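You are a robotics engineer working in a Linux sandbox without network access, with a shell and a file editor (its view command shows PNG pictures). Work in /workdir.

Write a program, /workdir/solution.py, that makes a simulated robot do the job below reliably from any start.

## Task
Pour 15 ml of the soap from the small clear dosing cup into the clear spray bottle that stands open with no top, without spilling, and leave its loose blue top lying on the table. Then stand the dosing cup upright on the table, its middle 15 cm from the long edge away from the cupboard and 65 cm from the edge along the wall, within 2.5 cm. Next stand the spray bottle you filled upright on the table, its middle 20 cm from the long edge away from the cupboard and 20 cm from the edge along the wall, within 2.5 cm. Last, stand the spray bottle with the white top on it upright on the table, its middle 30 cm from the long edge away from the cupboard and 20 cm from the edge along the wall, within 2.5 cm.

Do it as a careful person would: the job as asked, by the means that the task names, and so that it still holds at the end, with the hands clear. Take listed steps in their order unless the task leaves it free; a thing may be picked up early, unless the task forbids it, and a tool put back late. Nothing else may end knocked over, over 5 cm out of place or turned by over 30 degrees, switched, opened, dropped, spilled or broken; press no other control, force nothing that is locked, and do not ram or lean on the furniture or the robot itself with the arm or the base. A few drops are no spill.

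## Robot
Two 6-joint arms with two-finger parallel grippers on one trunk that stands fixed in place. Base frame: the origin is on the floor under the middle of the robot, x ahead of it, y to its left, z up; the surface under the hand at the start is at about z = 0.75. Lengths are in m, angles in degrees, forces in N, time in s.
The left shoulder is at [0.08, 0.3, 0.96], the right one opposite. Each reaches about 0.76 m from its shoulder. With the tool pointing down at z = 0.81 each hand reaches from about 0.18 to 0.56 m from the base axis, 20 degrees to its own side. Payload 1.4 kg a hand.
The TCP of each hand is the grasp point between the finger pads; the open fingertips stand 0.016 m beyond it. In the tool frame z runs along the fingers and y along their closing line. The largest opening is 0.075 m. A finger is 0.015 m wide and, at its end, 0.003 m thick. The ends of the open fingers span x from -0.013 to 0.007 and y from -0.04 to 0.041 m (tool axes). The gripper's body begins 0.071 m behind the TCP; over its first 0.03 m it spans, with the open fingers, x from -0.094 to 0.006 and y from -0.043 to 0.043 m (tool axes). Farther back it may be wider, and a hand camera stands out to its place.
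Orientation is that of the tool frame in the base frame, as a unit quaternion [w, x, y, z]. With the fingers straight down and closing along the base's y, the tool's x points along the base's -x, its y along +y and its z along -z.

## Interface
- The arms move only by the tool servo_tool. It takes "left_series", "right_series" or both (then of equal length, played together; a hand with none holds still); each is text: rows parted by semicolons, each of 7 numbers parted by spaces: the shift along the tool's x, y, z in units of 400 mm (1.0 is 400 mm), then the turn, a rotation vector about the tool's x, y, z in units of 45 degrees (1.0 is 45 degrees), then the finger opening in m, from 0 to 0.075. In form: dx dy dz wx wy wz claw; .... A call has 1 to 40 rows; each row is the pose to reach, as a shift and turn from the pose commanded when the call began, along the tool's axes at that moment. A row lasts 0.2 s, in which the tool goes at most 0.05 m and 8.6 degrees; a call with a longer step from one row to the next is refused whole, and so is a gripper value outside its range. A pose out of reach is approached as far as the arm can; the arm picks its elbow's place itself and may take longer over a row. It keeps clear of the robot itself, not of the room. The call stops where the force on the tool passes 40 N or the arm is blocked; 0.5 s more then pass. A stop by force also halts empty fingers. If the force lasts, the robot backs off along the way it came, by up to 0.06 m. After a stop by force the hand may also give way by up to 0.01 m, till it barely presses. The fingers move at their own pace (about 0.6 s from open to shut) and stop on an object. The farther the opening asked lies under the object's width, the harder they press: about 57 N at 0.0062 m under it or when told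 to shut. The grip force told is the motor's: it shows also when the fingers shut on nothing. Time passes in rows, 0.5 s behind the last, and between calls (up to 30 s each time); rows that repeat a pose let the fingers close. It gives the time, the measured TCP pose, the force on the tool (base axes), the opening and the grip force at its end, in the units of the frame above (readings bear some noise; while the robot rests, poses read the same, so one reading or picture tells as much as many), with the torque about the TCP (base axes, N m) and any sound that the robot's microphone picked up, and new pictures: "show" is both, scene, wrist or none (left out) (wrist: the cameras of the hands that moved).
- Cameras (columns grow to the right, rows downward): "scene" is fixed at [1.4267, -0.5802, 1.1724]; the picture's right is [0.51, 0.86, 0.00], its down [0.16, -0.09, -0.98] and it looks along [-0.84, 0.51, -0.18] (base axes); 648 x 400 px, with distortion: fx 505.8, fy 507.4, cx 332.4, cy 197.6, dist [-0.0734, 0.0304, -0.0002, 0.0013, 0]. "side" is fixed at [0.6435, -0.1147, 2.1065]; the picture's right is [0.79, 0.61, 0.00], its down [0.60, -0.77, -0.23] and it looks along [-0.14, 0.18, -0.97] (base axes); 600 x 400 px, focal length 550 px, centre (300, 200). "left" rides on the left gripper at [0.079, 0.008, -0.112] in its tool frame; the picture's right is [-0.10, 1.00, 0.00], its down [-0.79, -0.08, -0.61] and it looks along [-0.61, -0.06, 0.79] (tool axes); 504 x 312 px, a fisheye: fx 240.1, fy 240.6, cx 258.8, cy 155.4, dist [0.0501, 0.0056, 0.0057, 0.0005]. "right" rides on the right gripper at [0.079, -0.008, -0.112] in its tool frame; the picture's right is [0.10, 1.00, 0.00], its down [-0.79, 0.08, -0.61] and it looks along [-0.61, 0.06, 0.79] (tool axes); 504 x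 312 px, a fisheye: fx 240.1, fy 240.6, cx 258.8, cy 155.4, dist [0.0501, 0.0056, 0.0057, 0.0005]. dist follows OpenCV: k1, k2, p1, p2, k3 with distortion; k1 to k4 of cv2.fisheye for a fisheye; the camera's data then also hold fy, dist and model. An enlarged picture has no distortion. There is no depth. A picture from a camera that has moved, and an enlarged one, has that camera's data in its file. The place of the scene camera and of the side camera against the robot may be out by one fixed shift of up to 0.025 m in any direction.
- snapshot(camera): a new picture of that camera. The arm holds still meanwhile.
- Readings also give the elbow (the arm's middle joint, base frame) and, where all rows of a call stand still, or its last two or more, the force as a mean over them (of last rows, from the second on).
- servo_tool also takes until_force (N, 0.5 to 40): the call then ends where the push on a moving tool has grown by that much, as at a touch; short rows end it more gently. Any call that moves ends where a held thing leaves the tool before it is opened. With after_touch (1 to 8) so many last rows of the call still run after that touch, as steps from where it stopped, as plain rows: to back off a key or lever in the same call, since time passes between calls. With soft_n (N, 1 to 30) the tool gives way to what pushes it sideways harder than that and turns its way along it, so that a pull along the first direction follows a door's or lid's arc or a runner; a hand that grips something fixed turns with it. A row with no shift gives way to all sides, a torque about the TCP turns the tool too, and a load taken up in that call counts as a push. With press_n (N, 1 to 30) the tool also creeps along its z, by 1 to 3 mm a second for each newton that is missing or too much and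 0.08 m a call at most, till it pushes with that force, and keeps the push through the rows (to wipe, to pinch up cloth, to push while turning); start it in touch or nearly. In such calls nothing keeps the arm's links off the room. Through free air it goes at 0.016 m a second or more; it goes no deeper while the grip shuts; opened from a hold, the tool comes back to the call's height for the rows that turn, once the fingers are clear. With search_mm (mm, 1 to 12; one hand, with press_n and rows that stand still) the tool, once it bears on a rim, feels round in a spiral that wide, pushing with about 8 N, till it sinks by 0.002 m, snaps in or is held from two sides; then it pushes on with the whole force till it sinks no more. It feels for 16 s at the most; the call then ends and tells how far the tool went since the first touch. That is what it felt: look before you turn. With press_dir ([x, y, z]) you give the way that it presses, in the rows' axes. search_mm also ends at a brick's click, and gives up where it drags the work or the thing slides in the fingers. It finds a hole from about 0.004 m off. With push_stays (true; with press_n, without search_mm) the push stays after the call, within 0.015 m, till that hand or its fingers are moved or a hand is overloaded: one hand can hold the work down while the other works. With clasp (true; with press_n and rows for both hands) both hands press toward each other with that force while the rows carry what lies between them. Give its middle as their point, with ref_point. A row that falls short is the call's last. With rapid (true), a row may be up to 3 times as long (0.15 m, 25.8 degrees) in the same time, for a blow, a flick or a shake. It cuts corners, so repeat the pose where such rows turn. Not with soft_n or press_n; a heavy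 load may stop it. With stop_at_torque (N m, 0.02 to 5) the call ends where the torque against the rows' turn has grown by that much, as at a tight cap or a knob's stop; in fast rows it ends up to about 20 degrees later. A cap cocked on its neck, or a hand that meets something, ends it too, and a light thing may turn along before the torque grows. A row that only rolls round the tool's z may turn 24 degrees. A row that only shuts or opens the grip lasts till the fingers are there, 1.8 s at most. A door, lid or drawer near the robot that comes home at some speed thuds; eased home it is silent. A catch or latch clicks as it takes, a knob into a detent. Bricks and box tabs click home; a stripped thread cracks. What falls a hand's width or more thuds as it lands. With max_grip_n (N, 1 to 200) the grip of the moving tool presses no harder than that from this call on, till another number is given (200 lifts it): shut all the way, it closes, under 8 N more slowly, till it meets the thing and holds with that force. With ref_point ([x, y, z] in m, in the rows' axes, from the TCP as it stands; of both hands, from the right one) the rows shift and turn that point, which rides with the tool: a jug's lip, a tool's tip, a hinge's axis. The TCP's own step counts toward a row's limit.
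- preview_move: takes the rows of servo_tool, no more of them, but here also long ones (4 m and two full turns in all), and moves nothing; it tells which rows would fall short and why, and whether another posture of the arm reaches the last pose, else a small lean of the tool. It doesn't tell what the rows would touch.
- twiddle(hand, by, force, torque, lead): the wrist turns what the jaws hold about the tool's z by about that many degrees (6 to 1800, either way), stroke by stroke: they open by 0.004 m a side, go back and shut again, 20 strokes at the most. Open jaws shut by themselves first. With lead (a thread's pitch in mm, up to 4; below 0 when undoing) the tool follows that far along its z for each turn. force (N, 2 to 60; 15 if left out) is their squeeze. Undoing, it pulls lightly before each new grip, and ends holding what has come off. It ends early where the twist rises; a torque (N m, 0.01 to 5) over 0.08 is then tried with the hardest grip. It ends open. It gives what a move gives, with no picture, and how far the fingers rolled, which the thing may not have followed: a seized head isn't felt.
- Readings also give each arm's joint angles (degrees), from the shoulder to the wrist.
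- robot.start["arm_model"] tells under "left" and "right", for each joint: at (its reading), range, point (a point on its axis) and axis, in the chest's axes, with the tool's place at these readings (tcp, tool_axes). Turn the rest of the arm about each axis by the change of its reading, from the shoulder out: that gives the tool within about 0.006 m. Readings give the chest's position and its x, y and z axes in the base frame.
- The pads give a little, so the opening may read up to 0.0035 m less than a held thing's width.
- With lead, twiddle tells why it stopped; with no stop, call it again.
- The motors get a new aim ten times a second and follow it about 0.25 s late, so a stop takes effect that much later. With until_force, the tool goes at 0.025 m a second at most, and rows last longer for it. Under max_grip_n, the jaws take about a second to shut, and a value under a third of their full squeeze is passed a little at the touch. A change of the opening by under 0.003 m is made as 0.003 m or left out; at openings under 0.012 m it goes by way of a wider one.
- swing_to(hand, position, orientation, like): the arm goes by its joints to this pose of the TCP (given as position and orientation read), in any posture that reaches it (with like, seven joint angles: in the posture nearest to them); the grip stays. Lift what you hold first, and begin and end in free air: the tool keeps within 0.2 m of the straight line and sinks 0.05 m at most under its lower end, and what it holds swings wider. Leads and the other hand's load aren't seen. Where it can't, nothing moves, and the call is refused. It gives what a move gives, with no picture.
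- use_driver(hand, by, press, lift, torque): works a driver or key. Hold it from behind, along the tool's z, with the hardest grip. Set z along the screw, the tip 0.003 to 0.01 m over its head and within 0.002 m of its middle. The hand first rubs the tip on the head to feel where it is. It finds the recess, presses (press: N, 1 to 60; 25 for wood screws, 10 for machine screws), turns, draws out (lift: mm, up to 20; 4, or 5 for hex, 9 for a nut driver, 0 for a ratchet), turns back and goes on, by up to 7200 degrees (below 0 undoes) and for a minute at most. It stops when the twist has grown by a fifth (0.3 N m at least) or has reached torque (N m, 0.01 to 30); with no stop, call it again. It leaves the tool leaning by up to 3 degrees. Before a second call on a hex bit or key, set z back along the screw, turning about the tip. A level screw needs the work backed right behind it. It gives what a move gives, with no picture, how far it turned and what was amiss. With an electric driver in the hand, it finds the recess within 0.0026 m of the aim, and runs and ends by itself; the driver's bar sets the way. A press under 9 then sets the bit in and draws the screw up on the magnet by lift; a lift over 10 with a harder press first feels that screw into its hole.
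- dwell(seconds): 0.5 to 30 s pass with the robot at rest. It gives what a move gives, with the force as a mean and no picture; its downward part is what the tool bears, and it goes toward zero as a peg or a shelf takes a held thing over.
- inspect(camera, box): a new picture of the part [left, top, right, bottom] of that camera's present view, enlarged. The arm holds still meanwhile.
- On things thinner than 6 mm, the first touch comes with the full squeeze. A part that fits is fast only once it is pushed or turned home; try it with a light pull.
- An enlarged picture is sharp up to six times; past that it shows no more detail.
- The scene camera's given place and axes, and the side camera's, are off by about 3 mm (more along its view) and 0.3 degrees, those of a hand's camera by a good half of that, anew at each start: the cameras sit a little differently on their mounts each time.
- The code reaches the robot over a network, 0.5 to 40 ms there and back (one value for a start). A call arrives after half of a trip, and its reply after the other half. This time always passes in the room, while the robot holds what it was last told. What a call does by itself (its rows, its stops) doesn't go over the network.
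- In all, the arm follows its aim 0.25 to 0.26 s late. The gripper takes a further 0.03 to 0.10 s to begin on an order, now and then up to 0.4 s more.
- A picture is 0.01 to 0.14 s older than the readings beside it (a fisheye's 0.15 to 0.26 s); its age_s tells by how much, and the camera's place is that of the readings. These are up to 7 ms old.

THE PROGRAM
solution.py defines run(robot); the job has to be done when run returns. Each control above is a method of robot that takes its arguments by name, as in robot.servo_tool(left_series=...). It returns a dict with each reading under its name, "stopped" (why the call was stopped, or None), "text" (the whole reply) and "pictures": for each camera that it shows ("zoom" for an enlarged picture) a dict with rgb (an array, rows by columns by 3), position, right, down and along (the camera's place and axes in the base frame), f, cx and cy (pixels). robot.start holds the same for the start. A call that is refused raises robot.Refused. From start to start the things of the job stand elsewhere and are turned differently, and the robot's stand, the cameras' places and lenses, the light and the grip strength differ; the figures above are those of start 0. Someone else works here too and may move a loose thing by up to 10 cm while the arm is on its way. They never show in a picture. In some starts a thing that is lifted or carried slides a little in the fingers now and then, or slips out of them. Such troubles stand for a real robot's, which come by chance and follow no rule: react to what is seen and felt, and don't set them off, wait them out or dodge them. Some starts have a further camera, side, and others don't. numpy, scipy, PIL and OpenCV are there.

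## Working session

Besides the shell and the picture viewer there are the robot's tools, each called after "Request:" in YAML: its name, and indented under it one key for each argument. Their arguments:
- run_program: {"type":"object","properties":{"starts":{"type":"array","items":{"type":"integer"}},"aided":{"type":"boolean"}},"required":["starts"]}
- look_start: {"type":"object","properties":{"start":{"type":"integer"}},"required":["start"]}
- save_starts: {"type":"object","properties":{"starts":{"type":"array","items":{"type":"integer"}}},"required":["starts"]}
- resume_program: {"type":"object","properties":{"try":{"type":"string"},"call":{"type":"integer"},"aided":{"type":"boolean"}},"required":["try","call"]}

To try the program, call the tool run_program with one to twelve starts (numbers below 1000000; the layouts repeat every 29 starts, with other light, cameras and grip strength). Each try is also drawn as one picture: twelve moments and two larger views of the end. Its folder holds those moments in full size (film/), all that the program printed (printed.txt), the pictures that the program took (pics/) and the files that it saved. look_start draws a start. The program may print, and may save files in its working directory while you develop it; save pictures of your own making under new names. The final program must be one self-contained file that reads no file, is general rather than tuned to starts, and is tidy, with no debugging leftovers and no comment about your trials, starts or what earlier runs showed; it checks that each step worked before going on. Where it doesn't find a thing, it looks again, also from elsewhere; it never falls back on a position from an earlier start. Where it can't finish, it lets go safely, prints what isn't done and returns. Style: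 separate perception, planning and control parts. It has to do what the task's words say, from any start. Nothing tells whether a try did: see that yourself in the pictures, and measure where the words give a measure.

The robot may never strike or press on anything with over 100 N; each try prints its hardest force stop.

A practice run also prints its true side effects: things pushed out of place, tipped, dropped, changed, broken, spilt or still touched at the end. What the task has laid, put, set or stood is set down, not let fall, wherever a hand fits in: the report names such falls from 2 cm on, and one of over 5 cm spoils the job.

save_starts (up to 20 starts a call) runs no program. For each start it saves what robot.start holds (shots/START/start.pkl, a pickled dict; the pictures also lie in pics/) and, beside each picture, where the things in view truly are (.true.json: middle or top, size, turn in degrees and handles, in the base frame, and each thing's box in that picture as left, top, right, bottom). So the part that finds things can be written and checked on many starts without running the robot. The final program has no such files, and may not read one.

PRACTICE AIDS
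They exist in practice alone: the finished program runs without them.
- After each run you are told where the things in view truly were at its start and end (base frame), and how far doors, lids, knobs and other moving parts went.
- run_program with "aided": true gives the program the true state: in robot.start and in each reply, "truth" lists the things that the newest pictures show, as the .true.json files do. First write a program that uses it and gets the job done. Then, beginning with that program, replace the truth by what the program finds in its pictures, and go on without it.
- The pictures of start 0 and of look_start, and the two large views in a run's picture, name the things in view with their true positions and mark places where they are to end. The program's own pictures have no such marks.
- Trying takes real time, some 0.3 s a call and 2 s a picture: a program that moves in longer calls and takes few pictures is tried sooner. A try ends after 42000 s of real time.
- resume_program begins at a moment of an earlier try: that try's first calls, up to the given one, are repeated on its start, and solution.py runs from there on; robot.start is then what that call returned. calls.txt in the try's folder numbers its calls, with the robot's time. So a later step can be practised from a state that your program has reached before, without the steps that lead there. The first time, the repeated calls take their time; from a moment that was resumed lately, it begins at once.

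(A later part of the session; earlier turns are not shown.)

Request:
run_program:
  starts: [379,382,386,391,394,395,399,403,404,406,412,413]
  aided: true

```text
start 379: the program ran to its end; ended at 258 s after 320 calls; force stops 0; side effects: none; picture: runs/035_start379/film.png
truly, at the start (base frame, m): dosing cup middle [0.593, -0.046, 0.774], turned 85.0 degrees; tall spray bottle middle [0.582, 0.026, 0.803], turned 96.0 degrees; table top top [0.8, -0.125, 0.75], turned 0.0 degrees; slim spray bottle middle [0.6, 0.17, 0.795], turned 0.0 degrees; white spray button middle [0.6, 0.17, 0.859], slid to -0.0 (shut 0.0, open 0.005); spray hood middle [0.6, 0.17, 0.856], turned 0.0 degrees; spray top middle [0.6, 0.17, 0.803], turned 0.0 degrees; jar lid middle [0.69, -0.3, 0.779], turned 0.0 degrees; travel jar middle [0.69, -0.3, 0.766], turned 0.0 degrees; bottle cap middle [0.7, -0.43, 0.831], turned -85.0 degrees; medium travel bottle middle [0.7, -0.43, 0.793], turned -85.0 degrees; spray top middle [0.75, 0.182, 0.762], turned 0.0 degrees; blue spray button middle [0.75, 0.119, 0.762], slid to -0.0 (shut 0.0, open 0.005); bottle cap middle [0.79, -0.435, 0.831], turned -95.0 degrees; medium travel bottle middle [0.79, -0.435, 0.793], turned -95.0 degrees; sponge middle [0.82, -0.3, 0.766]
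truly, at the end (base frame, m): dosing cup middle [0.486, -0.146, 0.774], turned 68.0 degrees; tall spray bottle middle [0.538, 0.304, 0.803], turned 142.0 degrees; table top top [0.8, -0.125, 0.75], turned 0.0 degrees; slim spray bottle middle [0.632, 0.305, 0.795], turned 41.0 degrees; white spray button middle [0.632, 0.305, 0.859], slid to -0.0 (shut 0.0, open 0.005); spray hood middle [0.632, 0.305, 0.856], turned 41.0 degrees; spray top middle [0.632, 0.305, 0.803], turned 41.0 degrees; jar lid middle [0.69, -0.3, 0.779], turned 0.0 degrees; travel jar middle [0.69, -0.3, 0.766], turned 0.0 degrees; bottle cap middle [0.7, -0.43, 0.831], turned -85.0 degrees; medium travel bottle middle [0.7, -0.43, 0.793], turned -85.0 degrees
truly, parts that move: white spray button slides from 0 (shut) to 5 (open) mm: -0 at the start, -0 to -0 on the way, -0 at the end; blue spray button slides from 0 (shut) to 5 (open) mm: -0 at the start, -0 to -0 on the way, -0 at the end; pump swivel turns from 0 (shut) to 360 (open) degrees: 0 at the start, 0 to 0 on the way, 0 at the end; soap pump slides from 0 (shut) to 11 (open) mm: -0 at the start, -0 to -0 on the way, -0 at the end
The cup has given 14.5 ml, and the bottle shows 14.4 ml.
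Done.
pictures 238 MB 355 real 1522 cpu 76 [' 100.7 SLIPPED']

start 382: the program ran to its end; ended at 253 s after 309 calls; force stops 0; side effects: none; picture: runs/035_start382/film.png
truly, at the start (base frame, m): dosing cup middle [0.603, -0.117, 0.774], turned -65.0 degrees; tall spray bottle middle [0.568, 0.057, 0.803], turned -78.0 degrees; table top top [0.75, -0.175, 0.75], turned 0.0 degrees; slim spray bottle middle [0.55, 0.12, 0.795], turned 0.0 degrees; white spray button middle [0.55, 0.12, 0.859], slid to -0.0 (shut 0.0, open 0.005); spray hood middle [0.55, 0.12, 0.856], turned 0.0 degrees; spray top middle [0.55, 0.12, 0.803], turned 0.0 degrees; jar lid middle [0.64, -0.35, 0.779], turned 0.0 degrees; travel jar middle [0.64, -0.35, 0.766], turned 0.0 degrees; bottle cap middle [0.65, -0.48, 0.831], turned -85.0 degrees; medium travel bottle middle [0.65, -0.48, 0.793], turned -85.0 degrees; spray top middle [0.7, 0.132, 0.762], turned 0.0 degrees; bottle cap middle [0.74, -0.485, 0.831], turned -95.0 degrees; sponge middle [0.77, -0.35, 0.766]; blue spray button middle [0.7, 0.069, 0.762], slid to -0.0 (shut 0.0, open 0.005); medium travel bottle middle [0.74, -0.485, 0.793], turned -95.0 degrees
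truly, at the end (base frame, m): dosing cup middle [0.439, -0.2, 0.774], turned -76.0 degrees; tall spray bottle middle [0.489, 0.247, 0.803], turned -76.0 degrees; table top top [0.75, -0.175, 0.75], turned 0.0 degrees; slim spray bottle middle [0.587, 0.248, 0.795], turned 40.0 degrees; white spray button middle [0.587, 0.248, 0.859], slid to -0.0 (shut 0.0, open 0.005); spray hood middle [0.587, 0.248, 0.856], turned 40.0 degrees; spray top middle [0.587, 0.248, 0.803], turned 40.0 degrees; jar lid middle [0.64, -0.35, 0.779], turned 0.0 degrees; travel jar middle [0.64, -0.35, 0.766], turned 0.0 degrees; bottle cap middle [0.65, -0.48, 0.831], turned -85.0 degrees; medium travel bottle middle [0.65, -0.48, 0.793], turned -85.0 degrees
truly, parts that move: white spray button slides from 0 (shut) to 5 (open) mm: -0 at the start, -0 to -0 on the way, -0 at the end; blue spray button slides from 0 (shut) to 5 (open) mm: -0 at the start, -0 to -0 on the way, -0 at the end; pump swivel turns from 0 (shut) to 360 (open) degrees: 0 at the start, 0 to 0 on the way, 0 at the end; soap pump slides from 0 (shut) to 11 (open) mm: -0 at the start, -0 to -0 on the way, -0 at the end
The cup has given 14.0 ml, and the bottle shows 14.2 ml.
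Done.
pictures 230 MB 361 real 1555 cpu 63 [' 105.8 SLIPPED']

start 386: the program ran to its end; ended at 247 s after 316 calls; force stops 0; side effects: none; picture: runs/035_start386/film.png
truly, at the start (base frame, m): dosing cup middle [0.686, -0.122, 0.774], turned 6.0 degrees; tall spray bottle middle [0.579, -0.065, 0.803], turned -20.0 degrees; table top top [0.75, -0.175, 0.75], turned 0.0 degrees; slim spray bottle middle [0.55, 0.12, 0.795], turned 0.0 degrees; white spray button middle [0.55, 0.12, 0.859], slid to -0.0 (shut 0.0, open 0.005); spray hood middle [0.55, 0.12, 0.856], turned 0.0 degrees; spray top middle [0.55, 0.12, 0.803], turned 0.0 degrees; jar lid middle [0.64, -0.35, 0.779], turned 0.0 degrees; travel jar middle [0.64, -0.35, 0.766], turned 0.0 degrees; bottle cap middle [0.65, -0.48, 0.831], turned -85.0 degrees; medium travel bottle middle [0.65, -0.48, 0.793], turned -85.0 degrees; spray top middle [0.7, 0.132, 0.762], turned 0.0 degrees; bottle cap middle [0.74, -0.485, 0.831], turned -95.0 degrees; sponge middle [0.77, -0.35, 0.766]; medium travel bottle middle [0.74, -0.485, 0.793], turned -95.0 degrees; blue spray button middle [0.7, 0.069, 0.762], slid to -0.0 (shut 0.0, open 0.005)
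truly, at the end (base frame, m): dosing cup middle [0.437, -0.197, 0.774], turned 40.0 degrees; tall spray bottle middle [0.49, 0.252, 0.803], turned 35.0 degrees; table top top [0.75, -0.175, 0.75], turned 0.0 degrees; slim spray bottle middle [0.587, 0.246, 0.795], turned -8.0 degrees; white spray button middle [0.587, 0.246, 0.859], slid to -0.0 (shut 0.0, open 0.005); spray hood middle [0.587, 0.246, 0.856], turned -8.0 degrees; spray top middle [0.587, 0.246, 0.803], turned -8.0 degrees; jar lid middle [0.64, -0.35, 0.779], turned 0.0 degrees; travel jar middle [0.64, -0.35, 0.766], turned 0.0 degrees; bottle cap middle [0.65, -0.48, 0.831], turned -85.0 degrees; medium travel bottle middle [0.65, -0.48, 0.793], turned -85.0 degrees
truly, parts that move: white spray button slides from 0 (shut) to 5 (open) mm: -0 at the start, -0 to -0 on the way, -0 at the end; blue spray button slides from 0 (shut) to 5 (open) mm: -0 at the start, -0 to -0 on the way, -0 at the end; pump swivel turns from 0 (shut) to 360 (open) degrees: 0 at the start, 0 to 0 on the way, 0 at the end; soap pump slides from 0 (shut) to 11 (open) mm: -0 at the start, -0 to -0 on the way, -0 at the end
The cup has given 15.8 ml, and the bottle shows 15.6 ml.
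Done.
pictures 240 MB 318 real 1569 cpu 79 []

start 391: the program ran to its end; ended at 254 s after 317 calls; force stops 0; side effects: none; picture: runs/035_start391/film.png
truly, at the start (base frame, m): dosing cup middle [0.648, -0.154, 0.774], turned -131.0 degrees; tall spray bottle middle [0.573, -0.052, 0.803], turned -13.0 degrees; table top top [0.75, -0.175, 0.75], turned 0.0 degrees; slim spray bottle middle [0.55, 0.12, 0.795], turned 0.0 degrees; white spray button middle [0.55, 0.12, 0.859], slid to -0.0 (shut 0.0, open 0.005); spray hood middle [0.55, 0.12, 0.856], turned 0.0 degrees; spray top middle [0.55, 0.12, 0.803], turned 0.0 degrees; jar lid middle [0.64, -0.35, 0.779], turned 0.0 degrees; travel jar middle [0.64, -0.35, 0.766], turned 0.0 degrees; bottle cap middle [0.65, -0.48, 0.831], turned -85.0 degrees; medium travel bottle middle [0.65, -0.48, 0.793], turned -85.0 degrees; spray top middle [0.7, 0.132, 0.762], turned 0.0 degrees; bottle cap middle [0.74, -0.485, 0.831], turned -95.0 degrees; sponge middle [0.77, -0.35, 0.766]; medium travel bottle middle [0.74, -0.485, 0.793], turned -95.0 degrees; blue spray button middle [0.7, 0.069, 0.762], slid to -0.0 (shut 0.0, open 0.005)
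truly, at the end (base frame, m): dosing cup middle [0.441, -0.199, 0.774], turned -96.0 degrees; tall spray bottle middle [0.488, 0.249, 0.803], turned 19.0 degrees; table top top [0.75, -0.175, 0.75], turned 0.0 degrees; slim spray bottle middle [0.585, 0.25, 0.795], turned 39.0 degrees; white spray button middle [0.585, 0.25, 0.859], slid to -0.0 (shut 0.0, open 0.005); spray hood middle [0.585, 0.25, 0.856], turned 39.0 degrees; spray top middle [0.585, 0.25, 0.803], turned 39.0 degrees; jar lid middle [0.64, -0.35, 0.779], turned 0.0 degrees; travel jar middle [0.64, -0.35, 0.766], turned 0.0 degrees; bottle cap middle [0.65, -0.48, 0.831], turned -85.0 degrees; medium travel bottle middle [0.65, -0.48, 0.793], turned -85.0 degrees
truly, parts that move: white spray button slides from 0 (shut) to 5 (open) mm: -0 at the start, -0 to -0 on the way, -0 at the end; blue spray button slides from 0 (shut) to 5 (open) mm: -0 at the start, -0 to -0 on the way, -0 at the end; pump swivel turns from 0 (shut) to 360 (open) degrees: 0 at the start, 0 to 0 on the way, 0 at the end; soap pump slides from 0 (shut) to 11 (open) mm: -0 at the start, -0 to -0 on the way, -0 at the end
The cup has given 15.5 ml, and the bottle shows 15.4 ml.
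Done.
pictures 241 MB 431 real 1575 cpu 77 []

start 394: the program ran to its end; ended at 225 s after 316 calls; force stops 0; side effects: none; picture: runs/035_start394/film.png
truly, at the start (base frame, m): dosing cup middle [0.645, -0.124, 0.774], turned 93.0 degrees; tall spray bottle middle [0.593, -0.005, 0.803], turned 4.0 degrees; table top top [0.75, -0.175, 0.75], turned 0.0 degrees; slim spray bottle middle [0.55, 0.12, 0.795], turned 0.0 degrees; white spray button middle [0.55, 0.12, 0.859], slid to -0.0 (shut 0.0, open 0.005); spray hood middle [0.55, 0.12, 0.856], turned 0.0 degrees; spray top middle [0.55, 0.12, 0.803], turned 0.0 degrees; jar lid middle [0.64, -0.35, 0.779], turned 0.0 degrees; travel jar middle [0.64, -0.35, 0.766], turned 0.0 degrees; bottle cap middle [0.65, -0.48, 0.831], turned -85.0 degrees; medium travel bottle middle [0.65, -0.48, 0.793], turned -85.0 degrees; spray top middle [0.7, 0.132, 0.762], turned 0.0 degrees; bottle cap middle [0.74, -0.485, 0.831], turned -95.0 degrees; sponge middle [0.77, -0.35, 0.766]; medium travel bottle middle [0.74, -0.485, 0.793], turned -95.0 degrees; blue spray button middle [0.7, 0.069, 0.762], slid to -0.0 (shut 0.0, open 0.005)
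truly, at the end (base frame, m): dosing cup middle [0.439, -0.197, 0.774], turned 130.0 degrees; tall spray bottle middle [0.486, 0.253, 0.803], turned 21.0 degrees; table top top [0.75, -0.175, 0.75], turned 0.0 degrees; slim spray bottle middle [0.589, 0.251, 0.795], turned 38.0 degrees; white spray button middle [0.589, 0.251, 0.859], slid to -0.0 (shut 0.0, open 0.005); spray hood middle [0.589, 0.251, 0.856], turned 38.0 degrees; spray top middle [0.589, 0.251, 0.803], turned 38.0 degrees; jar lid middle [0.64, -0.35, 0.779], turned 0.0 degrees; travel jar middle [0.64, -0.35, 0.766], turned 0.0 degrees; bottle cap middle [0.65, -0.48, 0.831], turned -85.0 degrees; medium travel bottle middle [0.65, -0.48, 0.793], turned -85.0 degrees
truly, parts that move: white spray button slides from 0 (shut) to 5 (open) mm: -0 at the start, -0 to -0 on the way, -0 at the end; blue spray button slides from 0 (shut) to 5 (open) mm: -0 at the start, -0 to -0 on the way, -0 at the end; pump swivel turns from 0 (shut) to 360 (open) degrees: 0 at the start, 0 to 0 on the way, 0 at the end; soap pump slides from 0 (shut) to 11 (open) mm: -0 at the start, -0 to -0 on the way, -0 at the end
The cup has given 16.8 ml, and the bottle shows 15.0 ml.
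Done.
pictures 242 MB 309 real 1498 cpu 61 []

start 395: the program ran to its end; ended at 234 s after 317 calls; force stops 0; side effects: none; picture: runs/035_start395/film.png
truly, at the start (base frame, m): dosing cup middle [0.548, -0.244, 0.774], turned 78.0 degrees; tall spray bottle middle [0.491, 0.106, 0.803], turned -173.0 degrees; table top top [0.75, -0.175, 0.75], turned 0.0 degrees; slim spray bottle middle [0.55, 0.12, 0.795], turned 0.0 degrees; white spray button middle [0.55, 0.12, 0.859], slid to -0.0 (shut 0.0, open 0.005); spray hood middle [0.55, 0.12, 0.856], turned 0.0 degrees; spray top middle [0.55, 0.12, 0.803], turned 0.0 degrees; jar lid middle [0.64, -0.35, 0.779], turned 0.0 degrees; travel jar middle [0.64, -0.35, 0.766], turned 0.0 degrees; bottle cap middle [0.65, -0.48, 0.831], turned -85.0 degrees; medium travel bottle middle [0.65, -0.48, 0.793], turned -85.0 degrees; spray top middle [0.7, 0.132, 0.762], turned 0.0 degrees; bottle cap middle [0.74, -0.485, 0.831], turned -95.0 degrees; sponge middle [0.77, -0.35, 0.766]; blue spray button middle [0.7, 0.069, 0.762], slid to -0.0 (shut 0.0, open 0.005); medium travel bottle middle [0.74, -0.485, 0.793], turned -95.0 degrees
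truly, at the end (base frame, m): dosing cup middle [0.443, -0.196, 0.774], turned 64.0 degrees; tall spray bottle middle [0.489, 0.252, 0.803], turned -131.0 degrees; table top top [0.75, -0.175, 0.75], turned 0.0 degrees; slim spray bottle middle [0.588, 0.252, 0.795], turned -9.0 degrees; white spray button middle [0.588, 0.252, 0.859], slid to -0.0 (shut 0.0, open 0.005); spray hood middle [0.588, 0.252, 0.856], turned -9.0 degrees; spray top middle [0.588, 0.252, 0.803], turned -9.0 degrees; jar lid middle [0.64, -0.35, 0.779], turned 0.0 degrees; travel jar middle [0.64, -0.35, 0.766], turned 0.0 degrees; bottle cap middle [0.65, -0.48, 0.831], turned -85.0 degrees; medium travel bottle middle [0.65, -0.48, 0.793], turned -85.0 degrees
truly, parts that move: white spray button slides from 0 (shut) to 5 (open) mm: -0 at the start, -0 to -0 on the way, -0 at the end; blue spray button slides from 0 (shut) to 5 (open) mm: -0 at the start, -0 to -0 on the way, -0 at the end; pump swivel turns from 0 (shut) to 360 (open) degrees: 0 at the start, 0 to 0 on the way, 0 at the end; soap pump slides from 0 (shut) to 11 (open) mm: -0 at the start, -0 to -0 on the way, -0 at the end
The cup has given 15.2 ml, and the bottle shows 15.1 ml.
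Done.
pictures 243 MB 440 real 1466 cpu 65 [' 137.6 SLIPPED']

start 399: the program ran to its end; ended at 232 s after 316 calls; force stops 0; side effects: none; picture: runs/035_start399/film.png
truly, at the start (base frame, m): dosing cup middle [0.712, -0.206, 0.774], turned -6.0 degrees; tall spray bottle middle [0.648, -0.015, 0.803], turned -166.0 degrees; table top top [0.8, -0.175, 0.75], turned 0.0 degrees; slim spray bottle middle [0.6, 0.12, 0.795], turned 0.0 degrees; white spray button middle [0.6, 0.12, 0.859], slid to -0.0 (shut 0.0, open 0.005); spray hood middle [0.6, 0.12, 0.856], turned 0.0 degrees; spray top middle [0.6, 0.12, 0.803], turned 0.0 degrees; jar lid middle [0.69, -0.35, 0.779], turned 0.0 degrees; travel jar middle [0.69, -0.35, 0.766], turned 0.0 degrees; bottle cap middle [0.7, -0.48, 0.831], turned -85.0 degrees; medium travel bottle middle [0.7, -0.48, 0.793], turned -85.0 degrees; spray top middle [0.75, 0.132, 0.762], turned 0.0 degrees; bottle cap middle [0.79, -0.485, 0.831], turned -95.0 degrees; blue spray button middle [0.75, 0.069, 0.762], slid to -0.0 (shut 0.0, open 0.005); sponge middle [0.82, -0.35, 0.766]; medium travel bottle middle [0.79, -0.485, 0.793], turned -95.0 degrees
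truly, at the end (base frame, m): dosing cup middle [0.492, -0.198, 0.774], turned -13.0 degrees; tall spray bottle middle [0.532, 0.249, 0.803], turned -140.0 degrees; table top top [0.8, -0.175, 0.75], turned 0.0 degrees; slim spray bottle middle [0.633, 0.249, 0.795], turned -14.0 degrees; white spray button middle [0.633, 0.249, 0.859], slid to -0.0 (shut 0.0, open 0.005); spray hood middle [0.633, 0.249, 0.856], turned -14.0 degrees; spray top middle [0.633, 0.249, 0.803], turned -14.0 degrees; jar lid middle [0.69, -0.35, 0.779], turned 0.0 degrees; travel jar middle [0.69, -0.35, 0.766], turned 0.0 degrees
truly, parts that move: white spray button slides from 0 (shut) to 5 (open) mm: -0 at the start, -0 to -0 on the way, -0 at the end; blue spray button slides from 0 (shut) to 5 (open) mm: -0 at the start, -0 to -0 on the way, -0 at the end; pump swivel turns from 0 (shut) to 360 (open) degrees: 0 at the start, 0 to 0 on the way, 0 at the end; soap pump slides from 0 (shut) to 11 (open) mm: -0 at the start, -0 to -0 on the way, -0 at the end
The cup has given 15.5 ml, and the bottle shows 15.2 ml.
Done.
pictures 237 MB 324 real 1437 cpu 58 [' 213.9 SLIPPED']

start 403: the program ran to its end; ended at 239 s after 307 calls; force stops 0; side effects: none; picture: runs/035_start403/film.png
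truly, at the start (base frame, m): dosing cup middle [0.675, -0.224, 0.774], turned 90.0 degrees; tall spray bottle middle [0.606, -0.039, 0.803], turned 59.0 degrees; table top top [0.8, -0.175, 0.75], turned 0.0 degrees; slim spray bottle middle [0.6, 0.12, 0.795], turned 0.0 degrees; white spray button middle [0.6, 0.12, 0.859], slid to -0.0 (shut 0.0, open 0.005); spray hood middle [0.6, 0.12, 0.856], turned 0.0 degrees; spray top middle [0.6, 0.12, 0.803], turned 0.0 degrees; jar lid middle [0.69, -0.35, 0.779], turned 0.0 degrees; travel jar middle [0.69, -0.35, 0.766], turned 0.0 degrees; bottle cap middle [0.7, -0.48, 0.831], turned -85.0 degrees; medium travel bottle middle [0.7, -0.48, 0.793], turned -85.0 degrees; spray top middle [0.75, 0.132, 0.762], turned 0.0 degrees; bottle cap middle [0.79, -0.485, 0.831], turned -95.0 degrees; blue spray button middle [0.75, 0.069, 0.762], slid to -0.0 (shut 0.0, open 0.005); sponge middle [0.82, -0.35, 0.766]; medium travel bottle middle [0.79, -0.485, 0.793], turned -95.0 degrees
truly, at the end (base frame, m): dosing cup middle [0.488, -0.202, 0.774], turned 80.0 degrees; tall spray bottle middle [0.537, 0.248, 0.803], turned 90.0 degrees; table top top [0.8, -0.175, 0.75], turned 0.0 degrees; slim spray bottle middle [0.636, 0.248, 0.795], turned 47.0 degrees; white spray button middle [0.636, 0.248, 0.859], slid to -0.0 (shut 0.0, open 0.005); spray hood middle [0.636, 0.248, 0.856], turned 47.0 degrees; spray top middle [0.636, 0.248, 0.803], turned 47.0 degrees; jar lid middle [0.69, -0.35, 0.779], turned 0.0 degrees; travel jar middle [0.69, -0.35, 0.766], turned 0.0 degrees
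truly, parts that move: white spray button slides from 0 (shut) to 5 (open) mm: -0 at the start, -0 to -0 on the way, -0 at the end; blue spray button slides from 0 (shut) to 5 (open) mm: -0 at the start, -0 to -0 on the way, -0 at the end; pump swivel turns from 0 (shut) to 360 (open) degrees: 0 at the start, 0 to 0 on the way, 0 at the end; soap pump slides from 0 (shut) to 11 (open) mm: -0 at the start, -0 to -0 on the way, -0 at the end
The cup has given 14.9 ml, and the bottle shows 14.6 ml.
Done.
pictures 229 MB 334 real 1488 cpu 57 []

start 404: the program ran to its end; ended at 188 s after 268 calls; force stops 0; side effects: none; picture: runs/035_start404/film.png
truly, at the start (base frame, m): dosing cup middle [0.641, -0.117, 0.774], turned 122.0 degrees; tall spray bottle middle [0.55, -0.022, 0.803], turned -16.0 degrees; table top top [0.75, -0.175, 0.75], turned 0.0 degrees; slim spray bottle middle [0.55, 0.12, 0.795], turned 0.0 degrees; white spray button middle [0.55, 0.12, 0.859], slid to -0.0 (shut 0.0, open 0.005); spray hood middle [0.55, 0.12, 0.856], turned 0.0 degrees; spray top middle [0.55, 0.12, 0.803], turned 0.0 degrees; jar lid middle [0.64, -0.35, 0.779], turned 0.0 degrees; travel jar middle [0.64, -0.35, 0.766], turned 0.0 degrees; bottle cap middle [0.65, -0.48, 0.831], turned -85.0 degrees; medium travel bottle middle [0.65, -0.48, 0.793], turned -85.0 degrees; spray top middle [0.7, 0.132, 0.762], turned 0.0 degrees; bottle cap middle [0.74, -0.485, 0.831], turned -95.0 degrees; sponge middle [0.77, -0.35, 0.766]; blue spray button middle [0.7, 0.069, 0.762], slid to -0.0 (shut 0.0, open 0.005); medium travel bottle middle [0.74, -0.485, 0.793], turned -95.0 degrees
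truly, at the end (base frame, m): dosing cup middle [0.438, -0.198, 0.774], turned 148.0 degrees; tall spray bottle middle [0.489, 0.252, 0.803], turned -1.0 degrees; table top top [0.75, -0.175, 0.75], turned 0.0 degrees; slim spray bottle middle [0.585, 0.25, 0.795], turned 38.0 degrees; white spray button middle [0.585, 0.25, 0.859], slid to -0.0 (shut 0.0, open 0.005); spray hood middle [0.585, 0.25, 0.856], turned 38.0 degrees; spray top middle [0.585, 0.25, 0.803], turned 38.0 degrees; jar lid middle [0.64, -0.35, 0.779], turned 0.0 degrees; travel jar middle [0.64, -0.35, 0.766], turned 0.0 degrees; bottle cap middle [0.65, -0.48, 0.831], turned -85.0 degrees; medium travel bottle middle [0.65, -0.48, 0.793], turned -85.0 degrees
truly, parts that move: white spray button slides from 0 (shut) to 5 (open) mm: -0 at the start, -0 to -0 on the way, -0 at the end; blue spray button slides from 0 (shut) to 5 (open) mm: -0 at the start, -0 to -0 on the way, -0 at the end; pump swivel turns from 0 (shut) to 360 (open) degrees: 0 at the start, 0 to 0 on the way, 0 at the end; soap pump slides from 0 (shut) to 11 (open) mm: -0 at the start, -0 to -0 on the way, -0 at the end
The cup has given 14.7 ml, and the bottle shows 14.3 ml.
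Done.
pictures 207 MB 272 real 1276 cpu 42 []

start 406: the program ran to its end; ended at 245 s after 321 calls; force stops 0; side effects: none; picture: runs/035_start406/film.png
truly, at the start (base frame, m): dosing cup middle [0.666, -0.089, 0.774], turned 141.0 degrees; tall spray bottle middle [0.491, 0.129, 0.803], turned 5.0 degrees; table top top [0.75, -0.125, 0.75], turned 0.0 degrees; slim spray bottle middle [0.55, 0.17, 0.795], turned 0.0 degrees; white spray button middle [0.55, 0.17, 0.859], slid to -0.0 (shut 0.0, open 0.005); spray hood middle [0.55, 0.17, 0.856], turned 0.0 degrees; spray top middle [0.55, 0.17, 0.803], turned 0.0 degrees; jar lid middle [0.64, -0.3, 0.779], turned 0.0 degrees; travel jar middle [0.64, -0.3, 0.766], turned 0.0 degrees; bottle cap middle [0.65, -0.43, 0.831], turned -85.0 degrees; medium travel bottle middle [0.65, -0.43, 0.793], turned -85.0 degrees; spray top middle [0.7, 0.182, 0.762], turned 0.0 degrees; bottle cap middle [0.74, -0.435, 0.831], turned -95.0 degrees; blue spray button middle [0.7, 0.119, 0.762], slid to -0.0 (shut 0.0, open 0.005); medium travel bottle middle [0.74, -0.435, 0.793], turned -95.0 degrees; sponge middle [0.77, -0.3, 0.766]
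truly, at the end (base frame, m): dosing cup middle [0.437, -0.148, 0.774], turned 155.0 degrees; tall spray bottle middle [0.487, 0.301, 0.803], turned 49.0 degrees; table top top [0.75, -0.125, 0.75], turned 0.0 degrees; slim spray bottle middle [0.584, 0.303, 0.795], turned -16.0 degrees; white spray button middle [0.584, 0.303, 0.859], slid to -0.0 (shut 0.0, open 0.005); spray top middle [0.584, 0.303, 0.803], turned -16.0 degrees; jar lid middle [0.64, -0.3, 0.779], turned 0.0 degrees; travel jar middle [0.64, -0.3, 0.766], turned 0.0 degrees; bottle cap middle [0.65, -0.43, 0.831], turned -85.0 degrees; medium travel bottle middle [0.65, -0.43, 0.793], turned -85.0 degrees; spray top middle [0.7, 0.182, 0.762], turned 0.0 degrees; blue spray button middle [0.7, 0.119, 0.762], slid to -0.0 (shut 0.0, open 0.005)
truly, parts that move: white spray button slides from 0 (shut) to 5 (open) mm: -0 at the start, -0 to -0 on the way, -0 at the end; blue spray button slides from 0 (shut) to 5 (open) mm: -0 at the start, -0 to -0 on the way, -0 at the end; pump swivel turns from 0 (shut) to 360 (open) degrees: 0 at the start, 0 to 0 on the way, 0 at the end; soap pump slides from 0 (shut) to 11 (open) mm: -0 at the start, -0 to -0 on the way, -0 at the end
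The cup has given 16.8 ml, and the bottle shows 15.9 ml.
Done.
pictures 241 MB 352 real 1664 cpu 66 [' 157.9 SLIPPED', ' 226.5 SLIPPED', ' 231.1 SLIPPED']

start 412: the program ran to its end; ended at 262 s after 321 calls; force stops 0; side effects: none; picture: runs/035_start412/film.png
truly, at the start (base frame, m): dosing cup middle [0.685, -0.054, 0.774], turned -163.0 degrees; tall spray bottle middle [0.551, 0.025, 0.803], turned 46.0 degrees; table top top [0.75, -0.125, 0.75], turned 0.0 degrees; slim spray bottle middle [0.55, 0.17, 0.795], turned 0.0 degrees; white spray button middle [0.55, 0.17, 0.859], slid to -0.0 (shut 0.0, open 0.005); spray hood middle [0.55, 0.17, 0.856], turned 0.0 degrees; spray top middle [0.55, 0.17, 0.803], turned 0.0 degrees; jar lid middle [0.64, -0.3, 0.779], turned 0.0 degrees; travel jar middle [0.64, -0.3, 0.766], turned 0.0 degrees; bottle cap middle [0.65, -0.43, 0.831], turned -85.0 degrees; medium travel bottle middle [0.65, -0.43, 0.793], turned -85.0 degrees; spray top middle [0.7, 0.182, 0.762], turned 0.0 degrees; bottle cap middle [0.74, -0.435, 0.831], turned -95.0 degrees; blue spray button middle [0.7, 0.119, 0.762], slid to -0.0 (shut 0.0, open 0.005); medium travel bottle middle [0.74, -0.435, 0.793], turned -95.0 degrees; sponge middle [0.77, -0.3, 0.766]
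truly, at the end (base frame, m): dosing cup middle [0.441, -0.144, 0.774], turned 158.0 degrees; tall spray bottle middle [0.491, 0.301, 0.803], turned 59.0 degrees; table top top [0.75, -0.125, 0.75], turned 0.0 degrees; slim spray bottle middle [0.586, 0.3, 0.795], turned -9.0 degrees; white spray button middle [0.586, 0.3, 0.859], slid to -0.0 (shut 0.0, open 0.005); spray hood middle [0.586, 0.3, 0.856], turned -9.0 degrees; spray top middle [0.586, 0.3, 0.803], turned -9.0 degrees; jar lid middle [0.64, -0.3, 0.779], turned 0.0 degrees; travel jar middle [0.64, -0.3, 0.766], turned 0.0 degrees; bottle cap middle [0.65, -0.43, 0.831], turned -85.0 degrees; medium travel bottle middle [0.65, -0.43, 0.793], turned -85.0 degrees
truly, parts that move: white spray button slides from 0 (shut) to 5 (open) mm: -0 at the start, -0 to -0 on the way, -0 at the end; blue spray button slides from 0 (shut) to 5 (open) mm: -0 at the start, -0 to -0 on the way, -0 at the end; pump swivel turns from 0 (shut) to 360 (open) degrees: 0 at the start, 0 to 0 on the way, 0 at the end; soap pump slides from 0 (shut) to 11 (open) mm: -0 at the start, -0 to -0 on the way, -0 at the end
The cup has given 15.2 ml, and the bottle shows 14.9 ml.
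Done.
pictures 246 MB 412 real 1581 cpu 82 [' 191.4 SLIPPED']

start 413: the program ran to its end; ended at 242 s after 323 calls; force stops 0; side effects: none; picture: runs/035_start413/film.png
truly, at the start (base frame, m): dosing cup middle [0.64, -0.181, 0.774], turned -25.0 degrees; tall spray bottle middle [0.432, 0.128, 0.803], turned 8.0 degrees; table top top [0.75, -0.175, 0.75], turned 0.0 degrees; slim spray bottle middle [0.55, 0.12, 0.795], turned 0.0 degrees; white spray button middle [0.55, 0.12, 0.859], slid to -0.0 (shut 0.0, open 0.005); spray hood middle [0.55, 0.12, 0.856], turned 0.0 degrees; spray top middle [0.55, 0.12, 0.803], turned 0.0 degrees; jar lid middle [0.64, -0.35, 0.779], turned 0.0 degrees; travel jar middle [0.64, -0.35, 0.766], turned 0.0 degrees; bottle cap middle [0.65, -0.48, 0.831], turned -85.0 degrees; medium travel bottle middle [0.65, -0.48, 0.793], turned -85.0 degrees; spray top middle [0.7, 0.132, 0.762], turned 0.0 degrees; bottle cap middle [0.74, -0.485, 0.831], turned -95.0 degrees; sponge middle [0.77, -0.35, 0.766]; blue spray button middle [0.7, 0.069, 0.762], slid to -0.0 (shut 0.0, open 0.005); medium travel bottle middle [0.74, -0.485, 0.793], turned -95.0 degrees
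truly, at the end (base frame, m): dosing cup middle [0.439, -0.198, 0.774], turned 7.0 degrees; tall spray bottle middle [0.489, 0.251, 0.803], turned 32.0 degrees; table top top [0.75, -0.175, 0.75], turned 0.0 degrees; slim spray bottle middle [0.587, 0.249, 0.795], turned 39.0 degrees; white spray button middle [0.587, 0.249, 0.859], slid to -0.0 (shut 0.0, open 0.005); spray hood middle [0.587, 0.249, 0.856], turned 39.0 degrees; spray top middle [0.587, 0.249, 0.803], turned 39.0 degrees; jar lid middle [0.64, -0.35, 0.779], turned 0.0 degrees; travel jar middle [0.64, -0.35, 0.766], turned 0.0 degrees; bottle cap middle [0.65, -0.48, 0.831], turned -85.0 degrees; medium travel bottle middle [0.65, -0.48, 0.793], turned -85.0 degrees
truly, parts that move: white spray button slides from 0 (shut) to 5 (open) mm: -0 at the start, -0 to -0 on the way, -0 at the end; blue spray button slides from 0 (shut) to 5 (open) mm: -0 at the start, -0 to -0 on the way, -0 at the end; pump swivel turns from 0 (shut) to 360 (open) degrees: 0 at the start, 0 to 0 on the way, 0 at the end; soap pump slides from 0 (shut) to 11 (open) mm: -0 at the start, -0 to -0 on the way, -0 at the end
The cup has given 15.6 ml, and the bottle shows 15.7 ml.
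Done.
pictures 243 MB 341 real 1484 cpu 59 []
```

```bash
cd /workdir; cp -r src dev/src_035; for s in 379 382 386 391 394 395 399 403 404 406 412 413; do echo "== $s"; grep -E "plan pour|POUR|WATCH|SLIPPED|TROUBLE" runs/035_start$s/trace.txt | awk '/WATCH/{k=$1; if(k==p) next; p=k} {print}' | cut -c1-120 | sed 's/  */ /g'; done | head -190
```

```text
== 379
 70.7 plan pour 0.00
 91.9 POUR spin 35 heading -108
 91.9 plan pour 0.01
 100.7 SLIPPED
 105.2 WATCH lip [-14.7 0.8 40.7] tilt 40.0 ml 0.00 true [-15.6 0.7 39.8] 39
 107.6 WATCH lip [-13.7 -0.8 29.3] tilt 49.8 ml 0.00 true [-13.8 -1. 27.9] 48
 109.8 WATCH lip [ 7. -0.8 23. ] tilt 54.2 ml 0.00 true [ 5.8 -0.4 22.3] 53
 112.4 WATCH lip [ 6.5 -0.8 21.6] tilt 57.1 ml 0.00 true [ 5.4 -0.7 20.6] 56
 115.1 WATCH lip [ 6.9 1.7 22.4] tilt 60.0 ml 0.00 true [ 6.3 1.8 21.8] 59
 117.9 WATCH lip [ 6.2 -0.6 19.9] tilt 63.2 ml 0.00 true [ 6.3 -0.1 19.1] 62
 119.8 WATCH lip [ 7. 0.3 19. ] tilt 65.5 ml 0.00 true [ 6.5 1.1 18.7] 65
 122.0 WATCH lip [ 6. -0. 18.4] tilt 68.5 ml 2.47 true [ 5.8 1.2 18.1] 67
 123.9 WATCH lip [ 6.5 1.8 17.9] tilt 71.1 ml 4.81 true [ 6.7 3. 17.6] 70
 126.0 WATCH lip [ 6.1 1.2 17.4] tilt 74.3 ml 7.39 true [ 6.1 1.8 17. ] 73
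 128.1 WATCH lip [ 6.8 0.7 16.5] tilt 76.7 ml 8.67 true [ 6.6 1.4 15.8] 76
 130.3 WATCH lip [ 6.3 -0.4 15.8] tilt 79.8 ml 11.95 true [ 5.8 0.1 15.2] 79
== 382
 74.3 plan pour 0.04
 96.8 POUR spin 35 heading -102
 96.8 plan pour 0.02
 105.8 SLIPPED
 110.3 WATCH lip [-12.1 -8.8 42.7] tilt 39.6 ml 0.00 true [-12.1 -8.9 41.1] 38
 113.1 WATCH lip [-12.8 -1.6 29.8] tilt 49.8 ml 0.00 true [-12.6 -1. 28.9] 48
 116.2 WATCH lip [ 5.6 -0.6 20.9] tilt 54.1 ml 0.00 true [ 5.3 0.1 19.3] 52
 118.8 WATCH lip [ 5.2 -1.3 21.5] tilt 56.9 ml 0.00 true [ 4.2 -1.2 20.7] 55
 121.6 WATCH lip [ 6.8 -1.3 20.6] tilt 59.6 ml 0.00 true [ 5.7 -0.7 20.1] 58
 124.3 WATCH lip [ 5.5 -0.5 18.1] tilt 62.6 ml 0.00 true [ 5. 0.2 16.4] 61
 126.6 WATCH lip [ 6. -0.4 17.5] tilt 65.1 ml 0.00 true [ 4.5 0.3 16.9] 64
 128.8 WATCH lip [ 6.6 -0.5 19.4] tilt 67.8 ml 1.32 true [ 4.9 0.4 18.4] 66
 131.0 WATCH lip [ 6.7 -0.2 17.4] tilt 70.3 ml 3.76 true [ 5.2 0.8 17.1] 69
 133.1 WATCH lip [ 5.8 0.6 16.3] tilt 73.4 ml 5.28 true [ 4.2 1.8 15.4] 72
 135.3 WATCH lip [ 5.6 0.4 15. ] tilt 76.1 ml 7.97 true [ 3.3 1.7 14.1] 74
 137.5 WATCH lip [ 6.5 0.9 15.6] tilt 78.6 ml 11.01 true [ 4.5 2.2 14.8] 77
== 386
 69.3 plan pour 0.06
 88.1 POUR spin -35 heading 106
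 88.1 plan pour 0.01
 97.7 WATCH lip [-3.9 5.5 45.4] tilt 37.0 ml 0.00 true [-5.3 5.1 44.6] 36
 100.6 WATCH lip [-14. -0.1 29.2] tilt 49.4 ml 0.00 true [-14.7 0.3 28.1] 49
 102.9 WATCH lip [ 4.6 -1.1 22.2] tilt 53.9 ml 0.00 true [ 4.5 -0.6 21.4] 54
 105.6 WATCH lip [ 5.3 -0.7 22. ] tilt 56.5 ml 0.00 true [ 4.5 0. 20.9] 57
 108.4 WATCH lip [ 7.1 0.8 20.9] tilt 60.0 ml 0.00 true [ 6.2 0.6 19.9] 60
 110.9 WATCH lip [ 5.9 0.9 19.7] tilt 62.3 ml 0.00 true [ 4.8 0.8 18.5] 63
 113.2 WATCH lip [ 6.5 -1.3 19.9] tilt 65.3 ml 1.32 true [ 6.6 -1.9 18.8] 66
 115.3 WATCH lip [ 6.8 -0.7 19.9] tilt 67.9 ml 3.64 true [ 6.3 -1.1 19.4] 69
 117.3 WATCH lip [ 5.9 0. 19. ] tilt 70.7 ml 5.63 true [ 5.8 -0.2 18.9] 72
 119.2 WATCH lip [ 5.3 1.1 16.1] tilt 73.7 ml 7.62 true [ 4.3 1.2 15.3] 75
 121.1 WATCH lip [ 6.2 -0.3 17.3] tilt 76.1 ml 10.66 true [ 5.2 -0.4 17.1] 77
 123.2 WATCH lip [ 6.2 0.4 14.8] tilt 79.1 ml 12.42 true [ 5.4 0.3 14.5] 80
== 391
 69.2 plan pour 0.06
 89.8 POUR spin -35 heading 105
 89.8 plan pour 0.01
 99.8 WATCH lip [-6.3 8. 44.4] tilt 37.9 ml 0.00 true [-6.7 7.2 43. ] 38
 102.6 WATCH lip [-14.4 0.2 28.8] tilt 49.4 ml 0.00 true [-14.5 0.3 28.1] 49
 105.1 WATCH lip [ 4.4 -0.6 21.7] tilt 54.2 ml 0.00 true [ 4.5 -1.4 21.3] 54
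 108.1 WATCH lip [ 6.6 0.4 21. ] tilt 57.2 ml 0.00 true [ 6.6 0.2 20.5] 58
 110.9 WATCH lip [ 6.7 1.2 20.6] tilt 59.8 ml 0.00 true [ 6.2 0.1 21. ] 60
 113.7 WATCH lip [ 5.9 0.1 20.5] tilt 62.8 ml 0.00 true [ 5.4 -0.8 20.2] 63
 115.8 WATCH lip [ 6.5 0.5 19. ] tilt 65.4 ml 0.00 true [ 6.1 -0.2 18.8] 66
 118.0 WATCH lip [ 6.4 0.4 18.7] tilt 68.1 ml 1.43 true [ 6.5 -0.5 18.3] 68
 120.2 WATCH lip [ 5.8 0.2 17.9] tilt 71.2 ml 4.11 true [ 5.4 -1.4 18.6] 71
 122.3 WATCH lip [ 5.9 0.1 17. ] tilt 73.6 ml 5.63 true [ 6. -0.7 17.3] 74
 124.6 WATCH lip [ 6.7 0.4 15.7] tilt 76.2 ml 7.50 true [ 6.4 0.1 16. ] 76
 126.9 WATCH lip [ 6.3 -0.5 15.3] tilt 79.3 ml 12.30 true [ 5.8 -2.2 15.4] 79
== 394
 68.2 plan pour 0.08
 87.8 POUR spin -35 heading 112
 87.8 plan pour 0.05
 97.6 WATCH lip [-9. 3.6 44.2] tilt 38.2 ml 0.00 true [-9.6 3.7 43.8] 37
 100.4 WATCH lip [-15.4 0.6 29.3] tilt 49.2 ml 0.00 true [-15.1 0.9 28.2] 48
 102.8 WATCH lip [ 6.1 1. 21.9] tilt 53.9 ml 0.00 true [ 6.1 0.7 21.4] 54
 105.8 WATCH lip [ 6.7 0.1 21.2] tilt 56.8 ml 0.00 true [ 5.7 0.6 20.7] 57
 108.7 WATCH lip [ 6.3 0.7 19.7] tilt 59.8 ml 0.00 true [ 6.2 0. 19. ] 60
 111.5 WATCH lip [ 6. 0.8 19.8] tilt 62.5 ml 0.00 true [ 4.8 0.4 19.4] 63
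 113.4 WATCH lip [ 5.9 1.2 18.5] tilt 65.3 ml 0.00 true [ 5.6 0.9 18.9] 66
 115.3 WATCH lip [ 6.6 -0.7 18.6] tilt 68.0 ml 1.66 true [ 6.1 -1.6 18.4] 68
 117.4 WATCH lip [ 5.8 0.1 17.2] tilt 70.9 ml 4.35 true [ 4.8 -0.4 16.8] 71
 119.3 WATCH lip [ 6.5 -0.1 17.5] tilt 73.6 ml 6.45 true [ 5.9 -1. 17.3] 74
 121.2 WATCH lip [ 5.8 0.1 15.8] tilt 76.4 ml 9.84 true [ 5.4 -0.2 15.9] 77
 123.1 WATCH lip [ 5.6 0.4 15. ] tilt 79.0 ml 11.48 true [ 4.5 -0.1 15.6] 80
== 395
 71.8 plan pour 0.04
 88.3 POUR spin -35 heading 124
 88.3 plan pour 0.00
 99.5 WATCH lip [-22.4 3.5 43. ] tilt 39.7 ml 0.00 true [-20.3 3.3 42. ] 40
 102.4 WATCH lip [-12.4 0.6 30.7] tilt 50.0 ml 0.00 true [-10.7 1. 29.8] 50
 104.5 WATCH lip [ 7.2 0.9 21.6] tilt 54.4 ml 0.00 true [ 8.4 1.1 20.1] 54
 107.1 WATCH lip [ 5.9 -1. 20.9] tilt 57.0 ml 0.00 true [ 6.4 -1.4 19.6] 57
 109.8 WATCH lip [ 5.8 1.1 20.4] tilt 59.9 ml 0.00 true [ 6.2 1.3 19.9] 60
 112.3 WATCH lip [ 7.3 0.1 19.7] tilt 62.4 ml 0.00 true [ 7.5 0.2 18.5] 62
 114.4 WATCH lip [ 6. -0.2 17.8] tilt 65.4 ml 0.00 true [ 6. 0.6 16.8] 66
 116.5 WATCH lip [ 6.1 -0.2 19.3] tilt 68.1 ml 2.24 true [ 6.2 0. 18.3] 68
 118.6 WATCH lip [ 6.7 -3.1 19. ] tilt 70.8 ml 5.28 true [ 6.9 -3.4 16.8] 71
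 120.7 WATCH lip [ 5.4 1.4 17.1] tilt 73.6 ml 7.85 true [ 5.9 1.7 15.3] 74
 122.9 WATCH lip [ 6.3 -0.9 16.4] tilt 76.4 ml 11.72 true [ 5.6 -1. 14.9] 77
 125.0 WATCH lip [ 6.5 -0.6 15.7] tilt 79.1 ml 13.24 true [ 6.6 -0. 14.5] 80
 137.6 SLIPPED
== 399
 69.7 plan pour 0.14
 88.2 POUR spin -35 heading 110
 88.2 plan pour 0.09
 98.1 WATCH lip [-18.4 10.6 49.2] tilt 38.0 ml 0.00 true [-18.9 9. 48.1] 36
 100.8 WATCH lip [-15.9 -1.5 24.6] tilt 49.7 ml 0.00 true [-15.8 -2.5 24. ] 48
 103.0 WATCH lip [ 5.1 -1.5 23.5] tilt 54.0 ml 0.00 true [ 4.5 -2. 23.3] 53
 105.5 WATCH lip [ 6. 1. 22.4] tilt 56.4 ml 0.00 true [ 5.2 0.8 21. ] 56
 108.2 WATCH lip [ 6.9 -0.2 21.9] tilt 59.5 ml 0.00 true [ 6.3 -0.7 21.1] 59
 110.8 WATCH lip [ 6.1 -1.7 20.5] tilt 62.5 ml 0.00 true [ 6.4 -2.1 19.4] 62
 112.9 WATCH lip [ 7.2 0.9 18.3] tilt 65.0 ml 0.00 true [ 5.3 -0.9 18. ] 65
 114.8 WATCH lip [ 6.2 0.9 18.2] tilt 67.9 ml 2.01 true [ 5. 0.1 18.4] 67
 116.7 WATCH lip [ 6.6 1.1 18.8] tilt 70.3 ml 4.46 true [ 5.3 -0.3 19.1] 70
 118.8 WATCH lip [ 5.4 0.5 17.5] tilt 73.3 ml 6.57 true [ 4.4 -0.3 17.5] 73
 120.8 WATCH lip [ 6.1 -1.3 16.3] tilt 76.1 ml 7.74 true [ 5.1 -2.1 16. ] 76
 122.6 WATCH lip [ 5.2 0.5 14.5] tilt 78.7 ml 9.73 true [ 4.6 -1.1 14.7] 78
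 213.9 SLIPPED
== 403
 70.8 plan pour 0.17
 88.8 POUR spin -35 heading 109
 88.8 plan pour 0.14
 99.3 WATCH lip [-3.9 9. 45.8] tilt 36.5 ml 0.00 true [-6. 5.6 45.9] 35
 101.9 WATCH lip [-13.2 1.3 27.5] tilt 48.4 ml 0.00 true [-15.3 -2.2 27.7] 48
 104.1 WATCH lip [ 4.2 -1.3 22.4] tilt 54.5 ml 0.00 true [ 2.8 -3.4 23.1] 54
 106.6 WATCH lip [ 6.4 0.3 21.9] tilt 56.7 ml 0.00 true [ 4.5 -1.4 22.8] 56
 109.3 WATCH lip [ 6.2 0.7 20.6] tilt 59.6 ml 0.00 true [ 4.7 -2.7 21.1] 59
 112.0 WATCH lip [ 6.8 -1.7 22. ] tilt 62.4 ml 0.00 true [ 5.5 -5.4 22.5] 62
 114.3 WATCH lip [ 5.6 0.9 18.8] tilt 65.3 ml 0.32 true [ 4.3 -0.7 18.8] 65
 116.4 WATCH lip [ 6.6 -1.5 19.3] tilt 67.7 ml 3.88 true [ 5.3 -2.6 19.5] 68
 118.7 WATCH lip [ 6.6 0.5 17.5] tilt 70.7 ml 5.87 true [ 5.2 -0.8 17.9] 71
 120.8 WATCH lip [ 6.1 0.1 18.1] tilt 73.2 ml 7.97 true [ 5.4 -0.9 17.6] 73
 123.1 WATCH lip [ 5.9 0.5 16. ] tilt 76.3 ml 9.61 true [ 4.8 -0.1 15.9] 76
 125.2 WATCH lip [ 6.7 0.4 15.2] tilt 79.1 ml 12.89 true [ 5.8 -0.8 15.5] 79
== 404
 11.0 plan pour 0.29
 45.8 POUR spin -35 heading 115
 45.8 plan pour 0.27
 56.3 WATCH lip [-15.3 2.4 42.2] tilt 39.6 ml 0.00 true [-15. 2.8 42. ] 40
 58.5 WATCH lip [-13.6 1.4 31.4] tilt 49.2 ml 0.00 true [-13.6 1.1 31.2] 49
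 60.9 WATCH lip [ 6.4 0.6 24.2] tilt 54.2 ml 0.00 true [ 6.6 0.7 24.2] 54
 63.6 WATCH lip [ 6.4 -1.4 21.3] tilt 56.9 ml 0.00 true [ 6.3 -1.5 20.7] 57
 66.3 WATCH lip [ 6.7 1.9 17.6] tilt 59.8 ml 0.00 true [ 6.7 2.6 17. ] 60
 69.1 WATCH lip [ 5.9 0.3 17. ] tilt 62.6 ml 0.00 true [ 6.3 0.2 16.4] 62
 71.4 WATCH lip [ 5.9 0.8 18.9] tilt 65.3 ml 0.00 true [ 6.1 1.2 18.8] 65
 73.6 WATCH lip [ 6.4 -0.4 18.9] tilt 68.3 ml 1.89 true [ 5.9 -0.3 19.2] 68
 75.8 WATCH lip [ 5. 0.4 17.3] tilt 70.9 ml 3.76 true [ 4.4 0.4 17.8] 71
 78.0 WATCH lip [ 5.9 -0.5 18.6] tilt 73.4 ml 6.69 true [ 5.5 -0.7 18.4] 73
 80.3 WATCH lip [ 6.5 -0.2 18.1] tilt 76.5 ml 7.50 true [ 5.8 -0.1 17.8] 76
 82.5 WATCH lip [ 6.3 0.5 16.1] tilt 79.2 ml 12.07 true [ 6.3 0.4 16.5] 79
== 406
 76.5 plan pour 0.04
 97.1 POUR spin -35 heading 131
 97.1 plan pour 0.01
 108.4 WATCH lip [-9.4 -3.9 46.6] tilt 38.5 ml 0.00 true [-8.7 -3.4 45.7] 38
 111.6 WATCH lip [-12.2 2.5 27.6] tilt 49.1 ml 0.00 true [-11.9 2.7 27.3] 49
 115.3 WATCH lip [ 6.5 0.2 21.8] tilt 54.2 ml 0.00 true [ 6.9 1.3 21.2] 54
 118.3 WATCH lip [ 6.4 -0.4 20.7] tilt 57.1 ml 0.00 true [ 5.9 0.4 19.5] 58
 121.4 WATCH lip [ 6.2 -0. 21.2] tilt 59.8 ml 0.00 true [ 6.2 1.2 20. ] 60
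 124.5 WATCH lip [ 7.4 1.1 18.2] tilt 63.0 ml 0.00 true [ 6.9 2.8 17.1] 63
 126.9 WATCH lip [ 5.8 0.7 19.1] tilt 65.6 ml 0.87 true [ 5.7 2.1 18.7] 66
 129.2 WATCH lip [ 5.8 1.5 17.4] tilt 68.7 ml 2.82 true [ 5.7 2.7 16.9] 69
 131.3 WATCH lip [ 6.8 0.1 18.1] tilt 71.1 ml 5.05 true [ 6.5 1.3 16.7] 72
 133.8 WATCH lip [ 6.1 -1.8 16.6] tilt 74.1 ml 7.39 true [ 5.9 -1.4 15.1] 75
 136.2 WATCH lip [ 6.1 0.7 16.5] tilt 76.9 ml 9.38 true [ 4.8 1.3 15.6] 78
 138.4 WATCH lip [ 7.1 -1.4 14.2] tilt 79.8 ml 12.77 true [ 6.1 -0.7 13.2] 81
 157.9 SLIPPED
 226.5 SLIPPED
 231.1 SLIPPED
== 412
 71.6 plan pour 0.08
 94.2 POUR spin -35 heading 102
 94.2 plan pour 0.01
 104.2 WATCH lip [-9. 2.1 48.3] tilt 38.4 ml 0.00 true [-8.3 2.4 47.7] 38
 106.8 WATCH lip [-15.6 2.3 27. ] tilt 49.7 ml 0.00 true [-14.3 3. 26.9] 49
 109.4 WATCH lip [ 5.7 0.1 21. ] tilt 54.1 ml 0.00 true [ 6.5 1.2 20.3] 54
 112.5 WATCH lip [ 6.6 -0.1 20.8] tilt 56.8 ml 0.00 true [ 8.1 0.5 20.7] 56
 115.4 WATCH lip [ 6.8 0.1 19.6] tilt 59.9 ml 0.00 true [ 7.7 0.4 19.9] 59
 118.3 WATCH lip [ 6.3 -0.4 19.2] tilt 62.5 ml 0.00 true [ 7.2 0.4 18.4] 62
 120.5 WATCH lip [ 6.6 0.3 19.5] tilt 65.1 ml 0.00 true [ 7.6 0.2 19.9] 65
 122.5 WATCH lip [ 5.8 0.1 17.4] tilt 68.1 ml 1.21 true [ 7. 0.2 17.3] 68
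 124.7 WATCH lip [ 7.3 0.8 17.4] tilt 70.5 ml 3.76 true [ 8.5 0.8 18. ] 70
 127.0 WATCH lip [ 6.6 0.1 16.5] tilt 73.4 ml 5.87 true [ 7.5 -0.2 17.4] 73
 129.0 WATCH lip [ 5.9 -0.7 17.1] tilt 76.4 ml 9.38 true [ 6.4 -1.3 16.9] 76
 131.1 WATCH lip [ 6.5 -0.4 15.8] tilt 79.1 ml 10.78 true [ 6.7 -0.5 15.5] 79
 191.4 SLIPPED
== 413
 71.3 plan pour 0.13
 92.1 POUR spin -35 heading 130
 92.1 plan pour 0.08
 103.8 WATCH lip [-5.1 -2. 43.6] tilt 38.5 ml 0.00 true [-6.8 -1.3 42.7] 38
 107.0 WATCH lip [-15.8 1.1 29.2] tilt 48.8 ml 0.00 true [-16.1 0.9 28.5] 49
```

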